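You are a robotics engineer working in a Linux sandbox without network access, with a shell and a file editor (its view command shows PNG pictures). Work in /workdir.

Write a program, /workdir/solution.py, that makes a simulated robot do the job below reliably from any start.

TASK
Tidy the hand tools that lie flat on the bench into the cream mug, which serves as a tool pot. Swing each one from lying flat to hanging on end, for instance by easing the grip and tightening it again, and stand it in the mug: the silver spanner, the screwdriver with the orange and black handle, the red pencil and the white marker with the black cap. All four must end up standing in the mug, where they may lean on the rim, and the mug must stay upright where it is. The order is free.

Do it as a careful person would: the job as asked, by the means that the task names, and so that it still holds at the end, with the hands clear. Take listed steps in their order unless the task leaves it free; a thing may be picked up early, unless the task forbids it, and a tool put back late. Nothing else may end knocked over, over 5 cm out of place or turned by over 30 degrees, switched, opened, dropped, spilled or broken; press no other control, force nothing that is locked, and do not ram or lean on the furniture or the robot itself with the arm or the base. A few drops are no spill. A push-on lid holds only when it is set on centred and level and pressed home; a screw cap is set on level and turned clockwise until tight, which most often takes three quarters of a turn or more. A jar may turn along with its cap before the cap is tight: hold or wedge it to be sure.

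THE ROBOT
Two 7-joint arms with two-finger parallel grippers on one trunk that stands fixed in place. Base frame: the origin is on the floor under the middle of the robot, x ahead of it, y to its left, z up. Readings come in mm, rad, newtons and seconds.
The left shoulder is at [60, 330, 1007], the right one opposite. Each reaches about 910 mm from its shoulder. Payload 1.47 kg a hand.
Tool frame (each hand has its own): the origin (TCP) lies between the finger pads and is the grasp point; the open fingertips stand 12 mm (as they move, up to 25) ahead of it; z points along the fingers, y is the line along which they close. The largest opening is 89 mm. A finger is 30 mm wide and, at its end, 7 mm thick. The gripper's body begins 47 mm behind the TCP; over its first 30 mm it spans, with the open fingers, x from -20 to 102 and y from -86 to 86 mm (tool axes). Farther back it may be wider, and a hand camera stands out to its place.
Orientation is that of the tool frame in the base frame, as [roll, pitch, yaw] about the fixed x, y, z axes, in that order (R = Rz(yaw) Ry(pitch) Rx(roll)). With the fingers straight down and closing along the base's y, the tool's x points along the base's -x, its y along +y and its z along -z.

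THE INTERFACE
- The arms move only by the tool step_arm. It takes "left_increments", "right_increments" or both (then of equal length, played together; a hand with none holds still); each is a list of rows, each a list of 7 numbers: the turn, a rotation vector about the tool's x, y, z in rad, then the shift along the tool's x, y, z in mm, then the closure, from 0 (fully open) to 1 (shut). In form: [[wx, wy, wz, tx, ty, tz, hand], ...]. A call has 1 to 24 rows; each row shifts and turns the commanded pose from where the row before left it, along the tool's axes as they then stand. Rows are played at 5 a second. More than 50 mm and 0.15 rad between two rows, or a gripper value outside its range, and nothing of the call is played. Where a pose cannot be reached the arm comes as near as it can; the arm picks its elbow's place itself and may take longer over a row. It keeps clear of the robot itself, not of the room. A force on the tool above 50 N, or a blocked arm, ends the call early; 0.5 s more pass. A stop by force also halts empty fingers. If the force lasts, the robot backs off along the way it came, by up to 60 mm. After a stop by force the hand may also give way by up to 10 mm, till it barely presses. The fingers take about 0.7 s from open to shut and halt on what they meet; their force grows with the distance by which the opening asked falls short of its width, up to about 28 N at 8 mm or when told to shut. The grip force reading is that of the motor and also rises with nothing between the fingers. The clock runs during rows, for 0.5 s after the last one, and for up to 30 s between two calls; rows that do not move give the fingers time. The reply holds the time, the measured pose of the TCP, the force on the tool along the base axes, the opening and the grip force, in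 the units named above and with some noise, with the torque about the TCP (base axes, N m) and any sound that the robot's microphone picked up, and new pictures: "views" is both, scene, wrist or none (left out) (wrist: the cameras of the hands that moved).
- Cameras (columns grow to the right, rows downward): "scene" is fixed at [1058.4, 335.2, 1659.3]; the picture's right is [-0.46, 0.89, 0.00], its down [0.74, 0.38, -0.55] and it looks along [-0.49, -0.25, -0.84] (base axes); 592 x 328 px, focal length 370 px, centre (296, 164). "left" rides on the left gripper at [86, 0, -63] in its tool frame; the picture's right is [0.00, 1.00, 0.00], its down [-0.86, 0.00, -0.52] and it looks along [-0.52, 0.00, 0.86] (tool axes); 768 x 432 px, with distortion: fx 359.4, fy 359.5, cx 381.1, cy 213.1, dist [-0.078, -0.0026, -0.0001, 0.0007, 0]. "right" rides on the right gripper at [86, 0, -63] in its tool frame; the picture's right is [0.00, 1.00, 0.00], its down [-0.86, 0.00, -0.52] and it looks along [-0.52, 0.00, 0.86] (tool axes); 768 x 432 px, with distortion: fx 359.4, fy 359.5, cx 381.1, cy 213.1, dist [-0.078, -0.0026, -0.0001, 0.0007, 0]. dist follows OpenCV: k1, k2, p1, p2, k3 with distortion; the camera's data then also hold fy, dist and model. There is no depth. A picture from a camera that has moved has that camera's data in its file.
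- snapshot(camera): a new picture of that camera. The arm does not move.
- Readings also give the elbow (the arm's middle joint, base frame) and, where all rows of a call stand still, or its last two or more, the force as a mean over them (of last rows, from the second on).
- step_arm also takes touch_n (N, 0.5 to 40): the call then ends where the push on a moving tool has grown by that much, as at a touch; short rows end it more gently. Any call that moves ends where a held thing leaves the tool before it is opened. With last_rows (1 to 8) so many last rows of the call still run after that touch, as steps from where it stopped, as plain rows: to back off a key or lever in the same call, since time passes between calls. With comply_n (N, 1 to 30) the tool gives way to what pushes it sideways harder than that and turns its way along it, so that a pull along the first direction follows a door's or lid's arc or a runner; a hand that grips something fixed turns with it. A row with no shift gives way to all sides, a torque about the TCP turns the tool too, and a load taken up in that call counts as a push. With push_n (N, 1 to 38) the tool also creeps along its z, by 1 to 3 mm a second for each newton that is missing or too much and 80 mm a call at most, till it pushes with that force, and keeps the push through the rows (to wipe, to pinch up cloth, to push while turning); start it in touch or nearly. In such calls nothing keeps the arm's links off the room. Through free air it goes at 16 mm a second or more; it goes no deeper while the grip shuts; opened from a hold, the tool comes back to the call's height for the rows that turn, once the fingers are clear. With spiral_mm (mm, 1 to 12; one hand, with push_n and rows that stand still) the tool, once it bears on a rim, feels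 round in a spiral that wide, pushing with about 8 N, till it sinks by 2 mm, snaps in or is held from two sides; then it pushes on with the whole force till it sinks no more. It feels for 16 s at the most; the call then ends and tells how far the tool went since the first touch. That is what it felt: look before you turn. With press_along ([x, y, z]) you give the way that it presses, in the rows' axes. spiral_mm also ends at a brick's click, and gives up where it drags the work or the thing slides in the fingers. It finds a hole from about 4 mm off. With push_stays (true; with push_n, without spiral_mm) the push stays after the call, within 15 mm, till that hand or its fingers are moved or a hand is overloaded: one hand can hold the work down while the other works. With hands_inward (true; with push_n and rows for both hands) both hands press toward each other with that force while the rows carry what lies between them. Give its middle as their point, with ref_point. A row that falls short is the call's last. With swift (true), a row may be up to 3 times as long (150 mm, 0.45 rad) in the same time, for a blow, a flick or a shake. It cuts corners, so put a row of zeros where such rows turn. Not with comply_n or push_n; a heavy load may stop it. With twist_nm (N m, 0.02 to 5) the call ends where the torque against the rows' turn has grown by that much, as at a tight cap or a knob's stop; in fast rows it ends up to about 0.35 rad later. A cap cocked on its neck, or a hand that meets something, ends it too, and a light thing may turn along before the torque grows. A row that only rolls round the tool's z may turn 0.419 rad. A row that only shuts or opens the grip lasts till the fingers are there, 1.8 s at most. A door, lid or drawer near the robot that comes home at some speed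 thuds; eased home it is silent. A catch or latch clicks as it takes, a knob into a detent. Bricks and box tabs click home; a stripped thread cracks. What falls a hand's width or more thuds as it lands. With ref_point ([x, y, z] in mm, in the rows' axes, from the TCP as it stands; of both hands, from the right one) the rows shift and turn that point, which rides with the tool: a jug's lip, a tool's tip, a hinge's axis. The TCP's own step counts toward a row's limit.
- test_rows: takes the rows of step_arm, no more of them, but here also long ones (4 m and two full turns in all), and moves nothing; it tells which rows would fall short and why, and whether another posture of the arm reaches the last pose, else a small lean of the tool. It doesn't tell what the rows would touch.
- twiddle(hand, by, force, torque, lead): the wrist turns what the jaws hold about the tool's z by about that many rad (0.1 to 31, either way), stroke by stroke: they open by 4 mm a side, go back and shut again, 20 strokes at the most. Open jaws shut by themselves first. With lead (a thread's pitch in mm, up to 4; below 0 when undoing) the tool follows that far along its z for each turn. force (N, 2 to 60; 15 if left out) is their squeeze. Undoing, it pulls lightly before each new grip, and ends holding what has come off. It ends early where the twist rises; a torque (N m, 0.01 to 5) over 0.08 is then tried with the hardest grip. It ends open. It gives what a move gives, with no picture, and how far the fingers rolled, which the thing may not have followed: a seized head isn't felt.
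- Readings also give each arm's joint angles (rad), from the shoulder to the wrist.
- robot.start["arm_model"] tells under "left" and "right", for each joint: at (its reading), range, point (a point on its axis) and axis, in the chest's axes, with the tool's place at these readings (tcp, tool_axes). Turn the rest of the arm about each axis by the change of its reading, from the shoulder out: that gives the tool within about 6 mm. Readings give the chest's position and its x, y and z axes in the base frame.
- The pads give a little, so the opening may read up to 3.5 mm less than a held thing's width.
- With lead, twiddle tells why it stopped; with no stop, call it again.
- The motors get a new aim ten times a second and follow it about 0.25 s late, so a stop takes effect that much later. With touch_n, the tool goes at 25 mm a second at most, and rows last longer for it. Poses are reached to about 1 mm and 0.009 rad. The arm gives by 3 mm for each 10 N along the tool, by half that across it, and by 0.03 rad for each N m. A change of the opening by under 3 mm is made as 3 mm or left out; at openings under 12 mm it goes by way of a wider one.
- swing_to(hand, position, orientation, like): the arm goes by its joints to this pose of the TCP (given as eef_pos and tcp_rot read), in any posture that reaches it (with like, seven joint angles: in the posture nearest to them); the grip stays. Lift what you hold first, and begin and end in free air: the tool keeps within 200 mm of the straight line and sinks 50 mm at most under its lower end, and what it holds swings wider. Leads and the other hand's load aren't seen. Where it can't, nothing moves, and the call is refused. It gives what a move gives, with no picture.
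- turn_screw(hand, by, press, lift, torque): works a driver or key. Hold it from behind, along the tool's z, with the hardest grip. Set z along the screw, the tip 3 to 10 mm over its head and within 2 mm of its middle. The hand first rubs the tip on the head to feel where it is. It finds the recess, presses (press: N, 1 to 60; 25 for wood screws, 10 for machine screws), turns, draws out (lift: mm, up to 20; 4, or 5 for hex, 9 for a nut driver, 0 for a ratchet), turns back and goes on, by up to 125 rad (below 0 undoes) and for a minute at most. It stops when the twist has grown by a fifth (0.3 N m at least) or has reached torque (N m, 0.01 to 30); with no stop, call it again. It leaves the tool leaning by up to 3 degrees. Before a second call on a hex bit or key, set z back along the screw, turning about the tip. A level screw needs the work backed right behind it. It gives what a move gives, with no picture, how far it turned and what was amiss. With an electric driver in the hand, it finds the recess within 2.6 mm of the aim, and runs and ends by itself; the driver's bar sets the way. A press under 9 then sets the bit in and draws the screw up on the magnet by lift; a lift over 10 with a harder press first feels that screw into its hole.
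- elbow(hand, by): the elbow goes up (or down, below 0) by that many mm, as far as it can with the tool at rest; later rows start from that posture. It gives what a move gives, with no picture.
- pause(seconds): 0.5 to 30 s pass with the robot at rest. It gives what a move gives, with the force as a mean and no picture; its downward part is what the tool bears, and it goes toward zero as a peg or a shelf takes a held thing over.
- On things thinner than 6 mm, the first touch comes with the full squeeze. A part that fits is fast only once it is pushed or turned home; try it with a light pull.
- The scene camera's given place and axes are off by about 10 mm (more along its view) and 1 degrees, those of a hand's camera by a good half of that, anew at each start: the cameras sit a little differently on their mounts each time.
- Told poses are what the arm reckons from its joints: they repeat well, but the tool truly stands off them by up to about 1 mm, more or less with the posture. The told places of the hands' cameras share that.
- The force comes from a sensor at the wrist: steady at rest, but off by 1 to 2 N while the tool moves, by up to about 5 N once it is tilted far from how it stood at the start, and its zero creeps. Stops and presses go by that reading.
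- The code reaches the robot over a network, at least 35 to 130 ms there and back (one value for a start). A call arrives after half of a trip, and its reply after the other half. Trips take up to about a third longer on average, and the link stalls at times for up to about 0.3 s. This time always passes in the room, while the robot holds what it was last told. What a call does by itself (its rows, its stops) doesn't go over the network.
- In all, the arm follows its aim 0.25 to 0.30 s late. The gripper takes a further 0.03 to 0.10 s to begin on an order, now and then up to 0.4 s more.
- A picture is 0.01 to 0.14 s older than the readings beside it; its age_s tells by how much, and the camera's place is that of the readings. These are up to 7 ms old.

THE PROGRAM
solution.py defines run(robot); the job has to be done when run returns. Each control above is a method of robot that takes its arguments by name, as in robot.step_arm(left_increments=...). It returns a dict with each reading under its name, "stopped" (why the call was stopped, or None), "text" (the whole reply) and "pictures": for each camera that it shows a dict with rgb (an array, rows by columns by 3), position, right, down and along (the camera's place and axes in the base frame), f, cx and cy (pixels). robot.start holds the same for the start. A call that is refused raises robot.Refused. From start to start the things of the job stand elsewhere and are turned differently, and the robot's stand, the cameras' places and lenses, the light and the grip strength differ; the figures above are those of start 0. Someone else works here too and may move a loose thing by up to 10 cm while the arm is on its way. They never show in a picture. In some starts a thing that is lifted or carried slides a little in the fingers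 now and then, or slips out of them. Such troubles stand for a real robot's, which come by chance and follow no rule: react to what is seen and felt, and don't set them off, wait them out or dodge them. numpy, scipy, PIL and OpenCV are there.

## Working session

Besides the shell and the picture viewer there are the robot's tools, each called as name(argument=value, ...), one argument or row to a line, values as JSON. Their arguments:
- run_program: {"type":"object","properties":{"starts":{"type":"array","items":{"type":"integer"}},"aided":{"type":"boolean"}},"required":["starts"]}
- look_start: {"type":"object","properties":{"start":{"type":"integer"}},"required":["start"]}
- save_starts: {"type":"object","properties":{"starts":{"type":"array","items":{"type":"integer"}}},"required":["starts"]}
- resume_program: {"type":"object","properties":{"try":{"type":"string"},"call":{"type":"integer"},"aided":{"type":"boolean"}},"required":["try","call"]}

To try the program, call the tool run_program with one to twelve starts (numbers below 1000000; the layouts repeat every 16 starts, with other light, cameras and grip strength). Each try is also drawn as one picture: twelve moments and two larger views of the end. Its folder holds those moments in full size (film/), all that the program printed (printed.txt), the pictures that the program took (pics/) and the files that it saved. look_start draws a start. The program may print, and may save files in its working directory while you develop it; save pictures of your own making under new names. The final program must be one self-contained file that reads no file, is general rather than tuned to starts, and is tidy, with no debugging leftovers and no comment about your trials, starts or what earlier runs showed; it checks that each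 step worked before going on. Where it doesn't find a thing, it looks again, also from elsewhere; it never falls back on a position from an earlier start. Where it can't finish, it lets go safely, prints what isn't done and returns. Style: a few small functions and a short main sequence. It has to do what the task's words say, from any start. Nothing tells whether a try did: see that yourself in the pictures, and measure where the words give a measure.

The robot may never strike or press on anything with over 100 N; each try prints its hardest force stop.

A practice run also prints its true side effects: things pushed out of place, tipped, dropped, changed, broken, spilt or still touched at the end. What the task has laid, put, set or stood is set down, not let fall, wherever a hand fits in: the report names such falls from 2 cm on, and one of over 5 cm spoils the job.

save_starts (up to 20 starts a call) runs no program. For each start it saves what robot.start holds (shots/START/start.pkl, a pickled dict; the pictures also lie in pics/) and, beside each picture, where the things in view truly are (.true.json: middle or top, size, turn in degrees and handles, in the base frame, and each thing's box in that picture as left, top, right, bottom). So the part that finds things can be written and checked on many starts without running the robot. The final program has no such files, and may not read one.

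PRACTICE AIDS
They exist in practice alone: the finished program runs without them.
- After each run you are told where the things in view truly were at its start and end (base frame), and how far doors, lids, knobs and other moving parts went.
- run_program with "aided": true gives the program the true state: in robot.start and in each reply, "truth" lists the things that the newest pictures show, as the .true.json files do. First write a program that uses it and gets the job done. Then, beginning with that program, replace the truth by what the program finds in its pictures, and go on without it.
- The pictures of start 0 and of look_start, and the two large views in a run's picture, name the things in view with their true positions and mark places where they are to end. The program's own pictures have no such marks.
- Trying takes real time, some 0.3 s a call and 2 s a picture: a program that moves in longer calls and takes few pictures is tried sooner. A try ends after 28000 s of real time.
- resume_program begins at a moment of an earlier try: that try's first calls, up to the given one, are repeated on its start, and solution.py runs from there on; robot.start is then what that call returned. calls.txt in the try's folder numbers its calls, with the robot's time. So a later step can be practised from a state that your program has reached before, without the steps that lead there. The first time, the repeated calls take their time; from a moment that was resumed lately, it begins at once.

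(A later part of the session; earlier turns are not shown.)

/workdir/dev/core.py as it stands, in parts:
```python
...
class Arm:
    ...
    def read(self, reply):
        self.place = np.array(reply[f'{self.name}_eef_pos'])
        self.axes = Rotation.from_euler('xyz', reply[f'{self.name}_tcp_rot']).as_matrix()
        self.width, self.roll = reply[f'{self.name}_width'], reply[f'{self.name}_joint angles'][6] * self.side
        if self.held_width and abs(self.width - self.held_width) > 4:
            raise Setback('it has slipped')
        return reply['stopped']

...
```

```bash
cd /workdir; cp dev/core.py dev/core_v6.py; cat dev/core.py dev/wrap.py > solution.py; python3 -c "import ast;ast.parse(open('solution.py').read())"; cat dev/wrap.py; cat dev/tr.py; cat dev/t19.py
```

```text
# ================================================================ dev logging
import pickle as _pk, time as _time, builtins as _bi, traceback as _tb
_LOG, _PICS, _CALLS, _T, _ST = [], [], [], {}, dict(n=0, clock=0)
def _log(*a): _LOG.append('%3d %6.1f ' % (_ST['n'], _ST['clock']) + ' '.join(map(str, a)))
def print(*a): _log('PRINT', *a); _bi.print(*a)
np.set_printoptions(suppress=True, linewidth=200, precision=1)
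_TN = {'spanner': 'spanner', 'pencil': 'pencil', 'screwdriver': 'cross screwdriver', 'marker': 'whiteboard marker'}
class _Robot:
    def __init__(s, r): s.r = r; s.start = r.start; s.Refused = r.Refused
    def __getattr__(s, k):
        f = getattr(s.r, k)
        def g(**kw):
            try: r = f(**kw)
            except s.Refused as e: _log('REFUSED', k, kw.get('hand'), str(e)[:200]); raise
            _ST['n'] += 1; _ST['clock'] = r.get('clock', _ST['clock'])
            for t in r.get('truth', []): _T[t['name']] = t
            if k == 'snapshot':
                p = dict(r['pictures'][kw['camera']]); p['rgb'] = cv2.imencode('.png', p['rgb'])[1]
                r['pictures'][kw['camera']]['id'] = p['id'] = len(_PICS); _PICS.append(dict(pic=p, hand=kw['camera'], truth=r.get('truth'), n=_ST['n']))
            else:
                h = kw.get('hand') or ('left' if 'left_increments' in kw else 'right')
                _log('     ', k[:5], h[0], np.round(r[h + '_eef_pos']).astype(int), 'w', r[h + '_width'], 'q', np.round(r[h + '_joint angles'], 1), 'elb', int(r[h + '_elbow'][2]), 'F', np.round(r[h + '_wrist_force']), ('STOP ' + str(r['stopped'])[:60]) if r['stopped'] else '', r.get('sound') or '')
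            return r
        return g
def _err(tool, pose):
    t = _T.get(_TN[tool.name])
    mid = pose[0] + pose[1] * (tool.outline.length / 2 + (12 if tool.name == 'marker' else 0))
    return 'mid %s ax %s err %s' % (mid.round(), np.round(pose[1] * 100), (mid - t['centre']) if t else '')
def _hook(name, show):
    f = globals()[name]
    def g(*a, **k):
        t = _time.time(); r = f(*a, **k)
        try: _log(name, show(r, *a), '(%.1fs)' % (_time.time() - t))
        except Exception as e: _log(name, 'logerr', repr(e))
        return r
    globals()[name] = g
_ids = lambda vs: [v.picture['id'] for v in vs]
def _rec(kind, **k): _CALLS.append(dict(kind=kind, n=_ST['n'], truth=dict(_T), **k)); return ''
def _tmug():
    if 'mug' in _T: return np.array(_T['mug']['centre']) - 17.5 * heading(np.radians(_T['mug']['yaw']))
_hook('calibrate', lambda r, vs: '%s %s' % (r[:3], np.degrees(r[3:])) + _rec('fix', fix=r, ids=_ids(vs)))
_hook('find_lying', lambda r, t, vs: '%s %s %.2f %s' % (t.name, _ids(vs), r[1], _err(t, r[0])) + _rec('lying', tool=t.name, ids=_ids(vs), r=r))
_hook('find_propped', lambda r, t, vs, m: '%s %s %.2f %s' % (t.name, _ids(vs), r[1], _err(t, r[0])) + _rec('propped', tool=t.name, ids=_ids(vs), r=r))
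_hook('plan_side_grasp', lambda r, *a: '%s %s yaw %d tilt %d' % (r[0].name, r[1][0], np.degrees(r[1][1]), np.degrees(r[1][2])))
_hook('find_mug', lambda r, vs: '%s %.2f %s err %s' % (_ids(vs), r[1], r[0], (r[0] - _tmug())[:2] if 'mug' in _T else '') + _rec('mug', ids=_ids(vs), r=r))
_hook('find_handle', lambda r, vs, m: '%d true %s' % (np.degrees(bearing(r)), _T.get('mug', {}).get('yaw')))
def _held(r, t, g, arm, b, v):
    s = r[0]; pose = t.held(s, arm.place, arm.axes)
    return '%s %s %.2f reach %.0f pivot %.0f depth %.0f %s' % (t.name, _ids([b, v]), r[1], s.reach, np.degrees(s.pivot), s.depth, _err(t, pose)) + _rec('held', tool=t.name, ids=_ids([b, v]), r=(pose, r[1]), grip=(g.reach, g.flipped, g.pivot, g.depth), place=arm.place, axes=arm.axes)
_hook('find_held', _held)
_hook('find_standing', lambda r, t, f, vs, m: '%s %s %.2f %s' % (t.name, _ids(vs), r[1], _err(t, r[0])) + _rec('standing', tool=t.name, ids=_ids(vs), r=r, flipped=f, mug=m))
_hook('plan_grasp', lambda r, *a: '%s %s %s yaw %d' % (r[0].name, (r[1].reach, r[1].flipped, r[1].pivot, r[1].makeshift), r[2][0], np.degrees(r[2][1])))
_hook('plan_carry', lambda r, *a: '%s h %d' % (r[-1][0].round(), r[0][0][2]))
_hook('plan_slot', lambda r, arm, w, *a: '%s swerve %.1f' % (r[0], r[1] - arm.toward(w.mug)))
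_hook('lower', lambda r, arm, t, g, foot, yaw: '%s foot %s' % (r, g.pose(arm.place, arm.axes)[0] - foot))
_go = Arm.go
def _go2(s, *st):
    ok = _go(s, *st)
    if not ok: _log('SHORT', s.name, st[-1][0].round(), np.degrees(st[-1][1:]).round(), 'by', (s.place - st[-1][0]).round(), np.degrees(Rotation.from_matrix(s.axes.T @ attitude(*st[-1][1:])).magnitude()).round())
    return ok
Arm.go = _go2
_run = run
def run(robot):
    try: _run(_Robot(robot))
    except Exception: _log(_tb.format_exc()); raise
    finally:
        open('log.txt', 'w').write('\n'.join(_LOG) + '\n'); _pk.dump(dict(pics=_PICS, calls=_CALLS), open('rec.pkl', 'wb'))
from rec import *
R=Rec('runs/'+sys.argv[1]); last={}
for i,p in enumerate(R.pics):
    for t in p['truth'] or []:
        if t['name'] in list(TN.values())+['mug']:
            c=np.array(t['centre'])
            if t['name'] not in last or norm(c-last[t['name']][0])>3: print('pic',i,'call',p['n'],t['name'],c,t.get('yaw'),'| last seen pic',last.get(t['name'],(0,None))[1])
            last[t['name']]=c,i
# phase of every slip
import glob,re,sys,collections
for f in sorted(sum((glob.glob('runs/%s*/log.txt'%p) for p in sys.argv[1].split(',')),[])):
    L=open(f).read().split('\n')
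    for i,l in enumerate(L):
        if 'has slipped' in l:
            j=i
            while j>0 and 'plan_carry' not in L[j]: j-=1
            seg=[x for x in L[j+1:i]]
            w0=None; out=None; hand=None; elb=False; held=0
            for x in seg:
                m=re.search(r'(\w+) ([lr]) \[([^\]]*)\] w ([\d.]+)',x)
                if 'find_held' in x: held+=1
                if not m: continue
                if hand is None: hand=m[2]
                if m[2]!=hand: continue
                if m[1]=='elbow': elb=True
                if float(m[4])<2: out=(m[3],elb,held); break
            nxt=[x for x in L[i:] if 'find_lying' in x and l.split()[3][:-1] in x][:2]
            print(f.split('/')[1],l.split()[3],out,[re.search(r'\] (0\.\d+)',x)[1] for x in nxt])
```

run_program(
  starts=[81,82,83,84,85,86,87,88,89,90,91,92],
  aided=true,
)

```text
start 81: the program ran to its end; ended at 556 s after 302 calls; force stops 0; side effects: none; picture: runs/023_start81/film.png
truly, at the start (base frame, mm): spanner middle [656.0, 217.0, 754.0], turned 166.0 degrees; mug middle [672.0, 90.0, 797.0], turned 116.0 degrees; cross screwdriver middle [590.0, -200.0, 765.0], turned -90.0 degrees; pencil middle [731.0, 406.0, 754.0], turned -136.0 degrees; whiteboard marker middle [677.0, -226.0, 759.0], turned -90.0 degrees; black marker cap middle [620.0, -225.0, 759.0], turned -90.0 degrees
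truly, at the end (base frame, mm): spanner middle [672.0, 105.0, 843.0], turned -77.0 degrees; mug middle [672.0, 90.0, 797.0], turned 116.0 degrees; cross screwdriver middle [678.0, 56.0, 858.0], turned -106.0 degrees; pencil middle [661.0, 54.0, 835.0], turned -82.0 degrees; whiteboard marker middle [698.0, 81.0, 834.0], turned 35.0 degrees
truly, parts that move: home key slides from 0 (shut) to 2 (open) mm: -0 at the start, -0 to -0 on the way, -0 at the end; tilt down key slides from 0 (shut) to 2 (open) mm: -0 at the start, -0 to -0 on the way, -0 at the end; shutter key slides from 0 (shut) to 2 (open) mm: -0 at the start, -0 to -0 on the way, -0 at the end; elbow down key slides from 0 (shut) to 2 (open) mm: -0 at the start, -0 to -0 on the way, -0 at the end; tilt up key slides from 0 (shut) to 2 (open) mm: -0 at the start, -0 to -0 on the way, -0 at the end; elbow up key slides from 0 (shut) to 2 (open) mm: -0 at the start, -0 to -0 on the way, -0 at the end; lift down key slides from 0 (shut) to 2 (open) mm: -0 at the start, -0 to -0 on the way, -0 at the end; tight bore of the green idler wheel slides from 0 (shut) to 5 (open) mm: 0 at the start, 0 to 0 on the way, 0 at the end
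screwdriver: a finger came down on something
spanner: it has slipped
spanner: it has slipped
spanner: it has slipped
All four tools stand in the mug.

start 82: the program ran to its end; ended at 317 s after 161 calls; force stops 0; side effects: none; picture: runs/023_start82/film.png
truly, at the start (base frame, mm): spanner middle [560.0, 150.0, 754.0], turned -98.0 degrees; mug middle [684.0, 54.0, 797.0], turned 159.0 degrees; cross screwdriver middle [587.0, -146.0, 765.0], turned 165.0 degrees; pencil middle [658.0, 294.0, 754.0], turned -118.0 degrees; whiteboard marker middle [677.0, -226.0, 759.0], turned -90.0 degrees
truly, at the end (base frame, mm): spanner middle [691.0, 79.0, 843.0], turned -73.0 degrees; mug middle [684.0, 54.0, 797.0], turned 159.0 degrees; cross screwdriver middle [691.0, 34.0, 858.0], turned -104.0 degrees; pencil middle [673.0, 36.0, 839.0], turned -97.0 degrees; whiteboard marker middle [720.0, 54.0, 834.0], turned 36.0 degrees
truly, parts that move: home key slides from 0 (shut) to 2 (open) mm: -0 at the start, -0 to -0 on the way, -0 at the end; tilt down key slides from 0 (shut) to 2 (open) mm: -0 at the start, -0 to -0 on the way, -0 at the end; shutter key slides from 0 (shut) to 2 (open) mm: -0 at the start, -0 to -0 on the way, -0 at the end; elbow down key slides from 0 (shut) to 2 (open) mm: -0 at the start, -0 to -0 on the way, -0 at the end; tilt up key slides from 0 (shut) to 2 (open) mm: -0 at the start, -0 to -0 on the way, -0 at the end; elbow up key slides from 0 (shut) to 2 (open) mm: -0 at the start, -0 to -0 on the way, -0 at the end; lift down key slides from 0 (shut) to 2 (open) mm: -0 at the start, -0 to -0 on the way, -0 at the end; parts scale tare button slides from 0 (shut) to 2 (open) mm: -0 at the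 start, -0 to -0 on the way, -0 at the end
All four tools stand in the mug.

start 83: the program ran to its end; ended at 316 s after 172 calls; force stops 0; side effects: none; picture: runs/023_start83/film.png
truly, at the start (base frame, mm): spanner middle [408.0, 231.0, 754.0], turned 41.0 degrees; mug middle [511.0, 23.0, 797.0], turned -51.0 degrees; cross screwdriver middle [404.0, -171.0, 765.0], turned -84.0 degrees; pencil middle [566.0, 359.0, 754.0], turned -96.0 degrees; whiteboard marker middle [527.0, -276.0, 759.0], turned -90.0 degrees; black marker cap middle [470.0, -276.0, 759.0], turned -90.0 degrees
truly, at the end (base frame, mm): spanner middle [484.0, 23.0, 831.0], turned 70.0 degrees; mug middle [511.0, 23.0, 797.0], turned -51.0 degrees; cross screwdriver middle [515.0, 16.0, 858.0], turned -28.0 degrees; pencil middle [492.0, 14.0, 832.0], turned -70.0 degrees; whiteboard marker middle [519.0, 47.0, 834.0], turned 48.0 degrees; parts scale tare button middle [639.0, -415.0, 769.0], slid to -0.0 (shut 0.0, open 2.0); home key middle [647.0, 454.0, 778.0], slid to -0.0 (shut 0.0, open 2.0); tilt down key middle [647.0, 482.0, 778.0], slid to -0.0 (shut 0.0, open 2.0); elbow down key middle [647.0, 510.0, 778.0], slid to -0.0 (shut 0.0, open 2.0); shutter key middle [681.0, 454.0, 778.0], slid to -0.0 (shut 0.0, open 2.0); black marker cap middle [518.0, 48.0, 777.0], turned 48.0 degrees
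truly, parts that move: parts scale tare button slides from 0 (shut) to 2 (open) mm: -0 at the start, -0 to -0 on the way, -0 at the end; home key slides from 0 (shut) to 2 (open) mm: -0 at the start, -0 to -0 on the way, -0 at the end; shutter key slides from 0 (shut) to 2 (open) mm: -0 at the start, -0 to -0 on the way, -0 at the end; tilt down key slides from 0 (shut) to 2 (open) mm: -0 at the start, -0 to -0 on the way, -0 at the end; tilt up key slides from 0 (shut) to 2 (open) mm: -0 at the start, -0 to -0 on the way, -0 at the end; elbow down key slides from 0 (shut) to 2 (open) mm: -0 at the start, -0 to -0 on the way, -0 at the end; elbow up key slides from 0 (shut) to 2 (open) mm: -0 at the start, -0 to -0 on the way, -0 at the end; lift down key slides from 0 (shut) to 2 (open) mm: -0 at the start, -0 to -0 on the way, -0 at the end
All four tools stand in the mug.

start 84: the program ran to its end; ended at 303 s after 161 calls; force stops 0; side effects: none; picture: runs/023_start84/film.png
truly, at the start (base frame, mm): spanner middle [624.0, 231.0, 754.0], turned 167.0 degrees; mug middle [697.0, 7.0, 797.0], turned -92.0 degrees; cross screwdriver middle [541.0, -219.0, 765.0], turned -90.0 degrees; pencil middle [685.0, 395.0, 754.0], turned -67.0 degrees; whiteboard marker middle [677.0, -226.0, 759.0], turned -90.0 degrees
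truly, at the end (base frame, mm): spanner middle [688.0, 56.0, 843.0], turned -73.0 degrees; mug middle [697.0, 7.0, 797.0], turned -92.0 degrees; cross screwdriver middle [693.0, 8.0, 858.0], turned -110.0 degrees; pencil middle [675.0, 7.0, 836.0], turned -86.0 degrees; whiteboard marker middle [717.0, 32.0, 834.0], turned 38.0 degrees
truly, parts that move: home key slides from 0 (shut) to 2 (open) mm: -0 at the start, -0 to -0 on the way, -0 at the end; tilt down key slides from 0 (shut) to 2 (open) mm: -0 at the start, -0 to -0 on the way, -0 at the end; shutter key slides from 0 (shut) to 2 (open) mm: -0 at the start, -0 to -0 on the way, -0 at the end; elbow down key slides from 0 (shut) to 2 (open) mm: -0 at the start, -0 to -0 on the way, -0 at the end; tilt up key slides from 0 (shut) to 2 (open) mm: -0 at the start, -0 to -0 on the way, -0 at the end; elbow up key slides from 0 (shut) to 2 (open) mm: -0 at the start, -0 to -0 on the way, -0 at the end; lift down key slides from 0 (shut) to 2 (open) mm: -0 at the start, -0 to -0 on the way, -0 at the end; parts scale tare button slides from 0 (shut) to 2 (open) mm: -0 at the start, -0 to -0 on the way, -0 at the end
All four tools stand in the mug.

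start 85: the program ran to its end; ended at 303 s after 162 calls; force stops 0; side effects: none; picture: runs/023_start85/film.png
truly, at the start (base frame, mm): spanner middle [531.0, 200.0, 754.0], turned -100.0 degrees; mug middle [699.0, 43.0, 797.0], turned 96.0 degrees; cross screwdriver middle [641.0, -196.0, 765.0], turned 163.0 degrees; pencil middle [674.0, 230.0, 754.0], turned 59.0 degrees; whiteboard marker middle [677.0, -276.0, 759.0], turned -90.0 degrees
truly, at the end (base frame, mm): spanner middle [691.0, 55.0, 843.0], turned -61.0 degrees; mug middle [699.0, 43.0, 797.0], turned 96.0 degrees; cross screwdriver middle [694.0, 8.0, 858.0], turned -105.0 degrees; pencil middle [677.0, 10.0, 834.0], turned 85.0 degrees; whiteboard marker middle [718.0, 34.0, 834.0], turned 40.0 degrees
truly, parts that move: home key slides from 0 (shut) to 2 (open) mm: -0 at the start, -0 to -0 on the way, -0 at the end; tilt down key slides from 0 (shut) to 2 (open) mm: -0 at the start, -0 to -0 on the way, -0 at the end; shutter key slides from 0 (shut) to 2 (open) mm: -0 at the start, -0 to -0 on the way, -0 at the end; elbow down key slides from 0 (shut) to 2 (open) mm: -0 at the start, -0 to -0 on the way, -0 at the end; tilt up key slides from 0 (shut) to 2 (open) mm: -0 at the start, -0 to -0 on the way, -0 at the end; lift down key slides from 0 (shut) to 2 (open) mm: -0 at the start, -0 to -0 on the way, -0 at the end; elbow up key slides from 0 (shut) to 2 (open) mm: -0 at the start, -0 to -0 on the way, -0 at the end; pan right key slides from 0 (shut) to 2 (open) mm: -0 at the start, -0 to -0 on the way, -0 at the end
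All four tools stand in the mug.

start 86: the program ran to its end; ended at 457 s after 247 calls; force stops 0; side effects: none; picture: runs/023_start86/film.png
truly, at the start (base frame, mm): spanner middle [480.0, 260.0, 754.0], turned -98.0 degrees; mug middle [627.0, 141.0, 797.0], turned -16.0 degrees; cross screwdriver middle [516.0, -100.0, 765.0], turned -138.0 degrees; pencil middle [648.0, 279.0, 754.0], turned -153.0 degrees; whiteboard marker middle [627.0, -226.0, 759.0], turned -90.0 degrees
truly, at the end (base frame, mm): spanner middle [600.0, 177.0, 843.0], turned -75.0 degrees; mug middle [627.0, 141.0, 797.0], turned -16.0 degrees; cross screwdriver middle [608.0, 129.0, 858.0], turned -76.0 degrees; pencil middle [590.0, 125.0, 836.0], turned 103.0 degrees; whiteboard marker middle [627.0, 154.0, 834.0], turned 58.0 degrees; black marker cap middle [626.0, 155.0, 777.0], turned 58.0 degrees
truly, parts that move: home key slides from 0 (shut) to 2 (open) mm: -0 at the start, -0 to -0 on the way, -0 at the end; shutter key slides from 0 (shut) to 2 (open) mm: -0 at the start, -0 to -0 on the way, -0 at the end; tilt down key slides from 0 (shut) to 2 (open) mm: -0 at the start, -0 to -0 on the way, -0 at the end; tilt up key slides from 0 (shut) to 2 (open) mm: -0 at the start, -0 to -0 on the way, -0 at the end; elbow down key slides from 0 (shut) to 2 (open) mm: -0 at the start, -0 to -0 on the way, -0 at the end; elbow up key slides from 0 (shut) to 2 (open) mm: -0 at the start, -0 to -0 on the way, -0 at the end; lens focus ring turns from 0 (shut) to 120 (open) degrees: 0 at the start, 0 to 0 on the way, 0 at the end; camera head turns from 0 (shut) to 40 (open) degrees: 0 at the start, 0 to 0 on the way, 0 at the end
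screwdriver: the fingers do not hold it
pencil: it has slipped
spanner: the fingers do not hold it
All four tools stand in the mug.

start 87: the program ran to its end; ended at 378 s after 206 calls; force stops 0; side effects: none; picture: runs/023_start87/film.png
truly, at the start (base frame, mm): spanner middle [580.0, 155.0, 754.0], turned 82.0 degrees; mug middle [710.0, -84.0, 797.0], turned 14.0 degrees; cross screwdriver middle [602.0, -279.0, 765.0], turned 82.0 degrees; pencil middle [718.0, 229.0, 754.0], turned 173.0 degrees; whiteboard marker middle [727.0, -276.0, 759.0], turned -90.0 degrees; black marker cap middle [670.0, -276.0, 759.0], turned -90.0 degrees
truly, at the end (base frame, mm): spanner middle [681.0, -58.0, 843.0], turned -68.0 degrees; mug middle [710.0, -84.0, 797.0], turned 14.0 degrees; cross screwdriver middle [680.0, -105.0, 858.0], turned -112.0 degrees; pencil middle [664.0, -98.0, 840.0], turned -97.0 degrees; whiteboard marker middle [712.0, -78.0, 813.0], turned 114.0 degrees
truly, parts that move: home key slides from 0 (shut) to 2 (open) mm: -0 at the start, -0 to -0 on the way, -0 at the end; tilt down key slides from 0 (shut) to 2 (open) mm: -0 at the start, -0 to -0 on the way, -0 at the end; shutter key slides from 0 (shut) to 2 (open) mm: -0 at the start, -0 to -0 on the way, -0 at the end; elbow down key slides from 0 (shut) to 2 (open) mm: -0 at the start, -0 to -0 on the way, -0 at the end; tilt up key slides from 0 (shut) to 2 (open) mm: -0 at the start, -0 to -0 on the way, -0 at the end; lift down key slides from 0 (shut) to 2 (open) mm: -0 at the start, -0 to -0 on the way, -0 at the end; elbow up key slides from 0 (shut) to 2 (open) mm: -0 at the start, -0 to -0 on the way, -0 at the end; pan right key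 slides from 0 (shut) to 2 (open) mm: -0 at the start, -0 to -0 on the way, -0 at the end
screwdriver: it is first moved to where the hand has room
All four tools stand in the mug.

start 88: the program ran to its end; ended at 319 s after 165 calls; force stops 0; side effects: none; picture: runs/023_start88/film.png
truly, at the start (base frame, mm): spanner middle [638.0, 290.0, 754.0], turned -82.0 degrees; mug middle [688.0, 15.0, 797.0], turned -21.0 degrees; cross screwdriver middle [550.0, -294.0, 765.0], turned 87.0 degrees; pencil middle [752.0, 264.0, 754.0], turned -64.0 degrees; whiteboard marker middle [677.0, -276.0, 759.0], turned -90.0 degrees
truly, at the end (base frame, mm): spanner middle [657.0, 50.0, 843.0], turned -56.0 degrees; mug middle [688.0, 15.0, 797.0], turned -21.0 degrees; cross screwdriver middle [686.0, 0.0, 856.0], turned -28.0 degrees; pencil middle [656.0, -1.0, 833.0], turned 104.0 degrees; whiteboard marker middle [688.0, 28.0, 834.0], turned 40.0 degrees
truly, parts that move: home key slides from 0 (shut) to 2 (open) mm: -0 at the start, -0 to -0 on the way, -0 at the end; tilt down key slides from 0 (shut) to 2 (open) mm: -0 at the start, -0 to -0 on the way, -0 at the end; shutter key slides from 0 (shut) to 2 (open) mm: -0 at the start, -0 to -0 on the way, -0 at the end; elbow down key slides from 0 (shut) to 2 (open) mm: -0 at the start, -0 to -0 on the way, -0 at the end; tilt up key slides from 0 (shut) to 2 (open) mm: -0 at the start, -0 to -0 on the way, -0 at the end; lift down key slides from 0 (shut) to 2 (open) mm: -0 at the start, -0 to -0 on the way, -0 at the end; elbow up key slides from 0 (shut) to 2 (open) mm: -0 at the start, -0 to -0 on the way, -0 at the end; lens focus ring turns from 0 (shut) to 120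 (open) degrees: 0 at the start, 0 to 0 on the way, 0 at the end
All four tools stand in the mug.

start 89: the program ran to its end; ended at 316 s after 163 calls; force stops 0; side effects: none; picture: runs/023_start89/film.png
truly, at the start (base frame, mm): spanner middle [614.0, 204.0, 754.0], turned 83.0 degrees; mug middle [705.0, 111.0, 797.0], turned 99.0 degrees; cross screwdriver middle [562.0, -194.0, 765.0], turned 92.0 degrees; pencil middle [765.0, 353.0, 754.0], turned -132.0 degrees; whiteboard marker middle [677.0, -276.0, 759.0], turned -90.0 degrees
truly, at the end (base frame, mm): spanner middle [702.0, 125.0, 844.0], turned 87.0 degrees; mug middle [705.0, 111.0, 797.0], turned 99.0 degrees; cross screwdriver middle [699.0, 75.0, 858.0], turned -93.0 degrees; pencil middle [678.0, 84.0, 842.0], turned -118.0 degrees; whiteboard marker middle [726.0, 99.0, 834.0], turned 39.0 degrees
truly, parts that move: home key slides from 0 (shut) to 2 (open) mm: -0 at the start, -0 to -0 on the way, -0 at the end; tilt down key slides from 0 (shut) to 2 (open) mm: -0 at the start, -0 to -0 on the way, -0 at the end; shutter key slides from 0 (shut) to 2 (open) mm: -0 at the start, -0 to -0 on the way, -0 at the end; elbow down key slides from 0 (shut) to 2 (open) mm: -0 at the start, -0 to -0 on the way, -0 at the end; tilt up key slides from 0 (shut) to 2 (open) mm: -0 at the start, -0 to -0 on the way, -0 at the end; lift down key slides from 0 (shut) to 2 (open) mm: -0 at the start, -0 to -0 on the way, -0 at the end; elbow up key slides from 0 (shut) to 2 (open) mm: -0 at the start, -0 to -0 on the way, -0 at the end; pan right key slides from 0 (shut) to 2 (open) mm: -0 at the start, -0 to -0 on the way, -0 at the end
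All four tools stand in the mug.

start 90: the program ran to its end; ended at 1713 s after 963 calls; force stops 0; side effects: none; picture: runs/023_start90/film.png
truly, at the start (base frame, mm): spanner middle [521.0, 305.0, 754.0], turned -98.0 degrees; mug middle [628.0, 187.0, 797.0], turned 161.0 degrees; cross screwdriver middle [480.0, -96.0, 765.0], turned -104.0 degrees; pencil middle [687.0, 407.0, 754.0], turned 34.0 degrees; whiteboard marker middle [627.0, -176.0, 759.0], turned -90.0 degrees; black marker cap middle [570.0, -176.0, 759.0], turned -90.0 degrees
truly, at the end (base frame, mm): spanner middle [638.0, 213.0, 846.0], turned -86.0 degrees; mug middle [628.0, 187.0, 797.0], turned 161.0 degrees; cross screwdriver middle [698.0, -311.0, 760.0], turned -86.0 degrees; pencil middle [644.0, 160.0, 829.0], turned -78.0 degrees; whiteboard marker middle [665.0, 189.0, 834.0], turned 45.0 degrees; black marker cap middle [664.0, 190.0, 777.0], turned 45.0 degrees
truly, parts that move: home key slides from 0 (shut) to 2 (open) mm: -0 at the start, -0 to -0 on the way, -0 at the end; shutter key slides from 0 (shut) to 2 (open) mm: -0 at the start, -0 to -0 on the way, -0 at the end; tilt down key slides from 0 (shut) to 2 (open) mm: -0 at the start, -0 to -0 on the way, -0 at the end; tilt up key slides from 0 (shut) to 2 (open) mm: -0 at the start, -0 to -0 on the way, -0 at the end; elbow down key slides from 0 (shut) to 2 (open) mm: -0 at the start, -0 to -0 on the way, -0 at the end; lens focus ring turns from 0 (shut) to 120 (open) degrees: 0 at the start, 0 to 0 on the way, 0 at the end; camera head turns from 0 (shut) to 40 (open) degrees: 0 at the start, 0 to 0 on the way, 0 at the end; parts scale tare button slides from 0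 (shut) to 2 (open) mm: -0 at the start, -0 to -0 on the way, -0 at the end
screwdriver: it has slipped
screwdriver: it had landed on its butt
screwdriver: a finger came down on something
screwdriver: a finger came down on something
screwdriver: a finger came down on something
screwdriver: a finger came down on something
screwdriver: a finger came down on something
screwdriver: a finger came down on something
screwdriver: a finger came down on something
pencil: the fingers do not hold it
pencil: it has slipped
screwdriver: a finger came down on something
screwdriver: a finger came down on something
screwdriver: a finger came down on something
screwdriver: a finger came down on something
screwdriver: a finger came down on something
screwdriver: a finger came down on something
screwdriver: a finger came down on something
screwdriver: a finger came down on something
screwdriver: a finger came down on something
Not seen standing in the mug: screwdriver.

start 91: the program ran to its end; ended at 418 s after 214 calls; force stops 0; side effects: none; picture: runs/023_start91/film.png
truly, at the start (base frame, mm): spanner middle [576.0, 313.0, 754.0], turned 104.0 degrees; mug middle [640.0, 39.0, 797.0], turned -114.0 degrees; cross screwdriver middle [493.0, -148.0, 765.0], turned 87.0 degrees; pencil middle [620.0, 176.0, 754.0], turned -15.0 degrees; whiteboard marker middle [627.0, -276.0, 759.0], turned -90.0 degrees; black marker cap middle [570.0, -276.0, 759.0], turned -90.0 degrees
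truly, at the end (base frame, mm): spanner middle [625.0, 51.0, 834.0], turned 46.0 degrees; mug middle [640.0, 39.0, 797.0], turned -114.0 degrees; cross screwdriver middle [660.0, 33.0, 856.0], turned -33.0 degrees; pencil middle [633.0, 34.0, 832.0], turned 105.0 degrees; whiteboard marker middle [664.0, 63.0, 835.0], turned 42.0 degrees
truly, parts that move: home key slides from 0 (shut) to 2 (open) mm: -0 at the start, -0 to -0 on the way, -0 at the end; tilt down key slides from 0 (shut) to 2 (open) mm: -0 at the start, -0 to -0 on the way, -0 at the end; shutter key slides from 0 (shut) to 2 (open) mm: -0 at the start, -0 to -0 on the way, -0 at the end; elbow down key slides from 0 (shut) to 2 (open) mm: -0 at the start, -0 to -0 on the way, -0 at the end; tilt up key slides from 0 (shut) to 2 (open) mm: -0 at the start, -0 to -0 on the way, -0 at the end; elbow up key slides from 0 (shut) to 2 (open) mm: -0 at the start, -0 to -0 on the way, -0 at the end; lift down key slides from 0 (shut) to 2 (open) mm: -0 at the start, -0 to -0 on the way, -0 at the end; lens focus ring turns from 0 (shut) to 120 (open) degrees: 0 at the start, 0 to 0 on the way, 0 at the end
All four tools stand in the mug.

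start 92: the program ran to its end; ended at 380 s after 209 calls; force stops 0; side effects: none; picture: runs/023_start92/film.png
truly, at the start (base frame, mm): spanner middle [487.0, 394.0, 754.0], turned 102.0 degrees; mug middle [618.0, 51.0, 797.0], turned 14.0 degrees; cross screwdriver middle [540.0, -150.0, 765.0], turned -90.0 degrees; pencil middle [664.0, 419.0, 754.0], turned 108.0 degrees; whiteboard marker middle [627.0, -176.0, 759.0], turned -90.0 degrees; black marker cap middle [570.0, -176.0, 759.0], turned -90.0 degrees
truly, at the end (base frame, mm): spanner middle [593.0, 78.0, 843.0], turned -75.0 degrees; mug middle [618.0, 51.0, 797.0], turned 14.0 degrees; cross screwdriver middle [599.0, 30.0, 858.0], turned -103.0 degrees; pencil middle [583.0, 25.0, 835.0], turned 106.0 degrees; whiteboard marker middle [623.0, 55.0, 834.0], turned 37.0 degrees
truly, parts that move: home key slides from 0 (shut) to 2 (open) mm: -0 at the start, -0 to -0 on the way, -0 at the end; shutter key slides from 0 (shut) to 2 (open) mm: -0 at the start, -0 to -0 on the way, -0 at the end; tilt down key slides from 0 (shut) to 2 (open) mm: -0 at the start, -0 to -0 on the way, -0 at the end; tilt up key slides from 0 (shut) to 2 (open) mm: -0 at the start, -0 to -0 on the way, -0 at the end; elbow down key slides from 0 (shut) to 2 (open) mm: -0 at the start, -0 to -0 on the way, -0 at the end; lens focus ring turns from 0 (shut) to 120 (open) degrees: 0 at the start, 0 to 0 on the way, 0 at the end; camera head turns from 0 (shut) to 40 (open) degrees: 0 at the start, 0 to 0 on the way, 0 at the end; parts scale tare button slides from 0 (shut) to 2 (open) mm: -0 at the start, -0 to -0 on the way, -0 at the end
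screwdriver: it has slipped
All four tools stand in the mug.
```

```bash
cd /workdir; grep -v '      ' runs/023_start90/log.txt | sed -n 14,75p | cut -c1-190; cd dev; python3 tr.py 023_start90 2>&1 | head -30; cat pics.py
```

```text
 30   66.1 find_lying marker [8] 0.90 mid [ 624. -176.  759.] ax [100.   2.   0.] err [-2.6  0.3  0. ] (0.3s)
 30   66.1 plan_grasp right (123, False, 0.0, False) [ 667.2 -174.8  775. ] yaw 1 (0.1s)
 34   73.9 plan_carry [651. -89. 820.] h 820 (0.3s)
 39   88.2 find_mug [9] 0.50 [647.4 179.8 750. ] err [ 2.9 -1.5] (0.1s)
 41   89.9 find_held marker [9, 10] 0.54 reach 119 pivot -1 depth 16 mid [637.  15. 950.] ax [ -0.  -2. 100.] err [ 0.5 -0.   3.5] (0.5s)
 41   89.9 plan_slot [18.  8.  0.] swerve 0.0 (0.1s)
 43   93.2 find_held marker [9, 11] 0.47 reach 118 pivot -1 depth 16 mid [666. 189. 948.] ax [ -0.  -2. 100.] err [-0.5  0.6  3.4] (1.0s)
 43   93.2 find_mug [11] 0.48 [647.5 180.7 750. ] err [ 3.  -0.6] (0.1s)
 45  101.4 lower True foot [-0.2  0.2 -4.4] (7.6s)
 59  120.9 find_mug [12, 13, 14] 0.51 [645.5 179.9 750. ] err [ 0.9 -1.4] (0.4s)
 59  120.9 find_handle 160 true 161.0 (0.0s)
 59  120.9 find_standing marker [12, 13, 14] 0.61 mid [665. 189. 837.] ax [  6.   0. 100.] err [-0.1 -0.2  3.1] (0.8s)
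 59  120.9 plan_grasp right (129, False, -0.2, False) [ 475.1 -122.2  775. ] yaw -102 (0.1s)
 63  129.2 find_lying screwdriver [15] 0.68 mid [482. -92. 766.] ax [-24. -97.   0.] err [1.7 4.2 0.5] (0.3s)
 63  129.2 plan_grasp right (129, False, -0.2, False) [ 475.  -119.1  775. ] yaw -103 (0.1s)
 68  137.6 plan_carry [ 637. -115.  820.] h 820 (0.4s)
 74  155.5 find_mug [16] 0.50 [647.5 182.4 750. ] err [2.9 1.1] (0.1s)
 81  166.2 PRINT screwdriver: it has slipped
 96  193.4 find_mug [17, 18, 19] 0.52 [645.8 181.2 750. ] err [ 1.2 -0.1] (0.3s)
 96  193.4 find_handle 163 true 161.0 (0.0s)
 96  193.4 find_standing marker [17, 18, 19] 0.50 mid [664. 188. 837.] ax [  8.   5. 100.] err [-0.9 -1.   2.9] (0.5s)
 96  193.4 find_standing screwdriver [17, 18, 19] 0.15 mid [669. 184. 854.] ax [34. -4. 94.] err [ 32.8 220.9   2.6] (0.7s)
107  211.4 find_lying screwdriver [20, 21, 22, 23] 0.14 mid [529. 378. 766.] ax [-16. -99.   0.] err [-106.8  414.8  -85.5] (1.3s)
118  230.9 find_lying screwdriver [24, 25, 26, 27] 0.13 mid [723.  20. 766.] ax [   1. -100.    0.] err [ 87.4  56.8 -85.5] (1.3s)
118  230.9 find_propped screwdriver [20, 21, 22, 23] 0.62 mid [635. -27. 852.] ax [-3. 10. 99.] err [-0.7 10.1  1.2] (0.9s)
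118  230.9 find_propped screwdriver [24, 25, 26, 27] 0.64 mid [635. -35. 853.] ax [ -0.   2. 100.] err [-0.6  2.3  1.7] (0.9s)
118  230.9 plan_side_grasp right [632.8 -44.1 814.5] yaw 72 tilt 63 (0.0s)
123  246.3 plan_carry [ 660. -179.  820.] h 820 (0.3s)
126  250.8 SHORT right [ 660. -189.  996.] [87. 64.] by [ -0.   0. -22.] 0.0
130  258.0 PRINT screwdriver: it had landed on its butt
145  282.1 find_mug [28, 29, 30] 0.53 [645.8 181.4 750. ] err [1.2 0.1] (0.3s)
145  282.1 find_handle 163 true 161.0 (0.0s)
145  282.1 find_standing marker [28, 29, 30] 0.50 mid [667. 186. 837.] ax [  7.   4. 100.] err [ 2.2 -3.   3. ] (0.5s)
145  282.1 find_standing screwdriver [28, 29, 30] 0.14 mid [672. 185. 855.] ax [28. -5. 96.] err [-25.6 496.1  95.4] (0.7s)
156  300.0 find_lying screwdriver [31, 32, 33, 34] 0.15 mid [529. 378. 766.] ax [-16. -99.   0.] err [-169.3  689.     5.5] (1.3s)
167  318.4 find_lying screwdriver [35, 36, 37, 38] 0.36 mid [ 702. -308.  766.] ax [ 11. -99.   0.] err [3.7 2.5 5.5] (2.6s)
167  318.4 plan_grasp right (129, False, -0.2, False) [ 704.8 -336.5  775. ] yaw -83 (0.1s)
171  327.1 find_lying screwdriver [39] 0.56 mid [ 702. -306.  766.] ax [ 12. -99.   0.] err [3.8 5.3 5.5] (0.5s)
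171  327.1 plan_grasp right (129, False, -0.2, False) [ 705.2 -333.6  775. ] yaw -83 (0.1s)
173  330.8 PRINT screwdriver: a finger came down on something
188  355.5 find_mug [40, 41, 42] 0.53 [645.9 181.3 750. ] err [ 1.3 -0. ] (0.3s)
188  355.5 find_handle 163 true 161.0 (0.0s)
188  355.5 find_standing marker [40, 41, 42] 0.50 mid [665. 188. 837.] ax [  8.   4. 100.] err [-0.4 -0.7  2.9] (0.5s)
188  355.5 find_standing screwdriver [40, 41, 42] 0.15 mid [670. 187. 854.] ax [33. -7. 94.] err [-28.2 497.9  93.6] (0.8s)
199  373.6 find_lying screwdriver [43, 44, 45, 46] 0.14 mid [529. 378. 766.] ax [-16. -99.   0.] err [-169.   688.8    5.5] (1.2s)
210  392.5 find_lying screwdriver [47, 48, 49, 50] 0.37 mid [ 702. -308.  766.] ax [ 11. -99.   0.] err [4.1 2.6 5.5] (1.3s)
210  392.5 plan_grasp right (145, False, -0.2, False) [ 706.9 -352.3  775. ] yaw -83 (0.1s)
214  401.9 find_lying screwdriver [51] 0.57 mid [ 702. -305.  766.] ax [ 12. -99.   0.] err [3.5 6.3 5.5] (0.3s)
214  401.9 plan_grasp right (145, False, -0.2, False) [ 706.8 -348.5  775. ] yaw -83 (0.1s)
216  405.8 PRINT screwdriver: a finger came down on something
231  432.3 find_mug [52, 53, 54] 0.53 [645.8 181.1 750. ] err [ 1.3 -0.2] (0.3s)
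231  432.3 find_handle 163 true 161.0 (0.0s)
231  432.3 find_standing marker [52, 53, 54] 0.50 mid [667. 188. 837.] ax [  5.   3. 100.] err [ 1.7 -0.9  3.1] (0.4s)
231  432.3 find_standing screwdriver [52, 53, 54] 0.15 mid [668. 187. 853.] ax [36. -9. 93.] err [-29.6 497.9  92.6] (0.7s)
242  450.2 find_lying screwdriver [55, 56, 57, 58] 0.14 mid [528. 378. 766.] ax [-15. -99.   0.] err [-169.5  689.2    5.5] (1.2s)
253  468.2 find_lying screwdriver [59, 60, 61, 62] 0.38 mid [ 702. -309.  766.] ax [ 11. -99.   0.] err [3.7 2.5 5.5] (1.2s)
253  468.2 plan_grasp right (129, False, -0.2, False) [ 704.9 -336.5  775. ] yaw -83 (0.0s)
257  476.8 find_lying screwdriver [63] 0.60 mid [ 701. -306.  766.] ax [ 12. -99.   0.] err [3.4 5.1 5.5] (0.3s)
257  476.8 plan_grasp right (129, False, -0.2, False) [ 704.8 -333.8  775. ] yaw -83 (0.1s)
259  480.4 PRINT screwdriver: a finger came down on something
274  505.0 find_mug [64, 65, 66] 0.52 [645.8 181.2 750. ] err [ 1.2 -0.1] (0.3s)
274  505.0 find_handle 163 true 161.0 (0.0s)
Traceback (most recent call last):
  File "/workdir/dev/tr.py", line 2, in <module>
    R=Rec('runs/'+sys.argv[1]); last={}
  File "/workdir/dev/rec.py", line 9, in __init__
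    d=pickle.load(open(run+'/rec.pkl','rb')); s.pics,s.calls=d['pics'],d['calls']; s.name=run.split('/')[-1]
                  ~~~~^^^^^^^^^^^^^^^^^^^^^
FileNotFoundError: [Errno 2] No such file or directory: 'runs/023_start90/rec.pkl'
from rec import *
ims=[]
for a in sys.argv[1:]:
    run,ids=a.split(':'); R=Rec('runs/'+run)
    for i in ids.split(','): ims.append(label(R.view(int(i)).picture['rgb'][...,::-1].copy(),'%s #%s'%(run,i)))
sheet(ims,2 if len(ims)<5 else 3)
```

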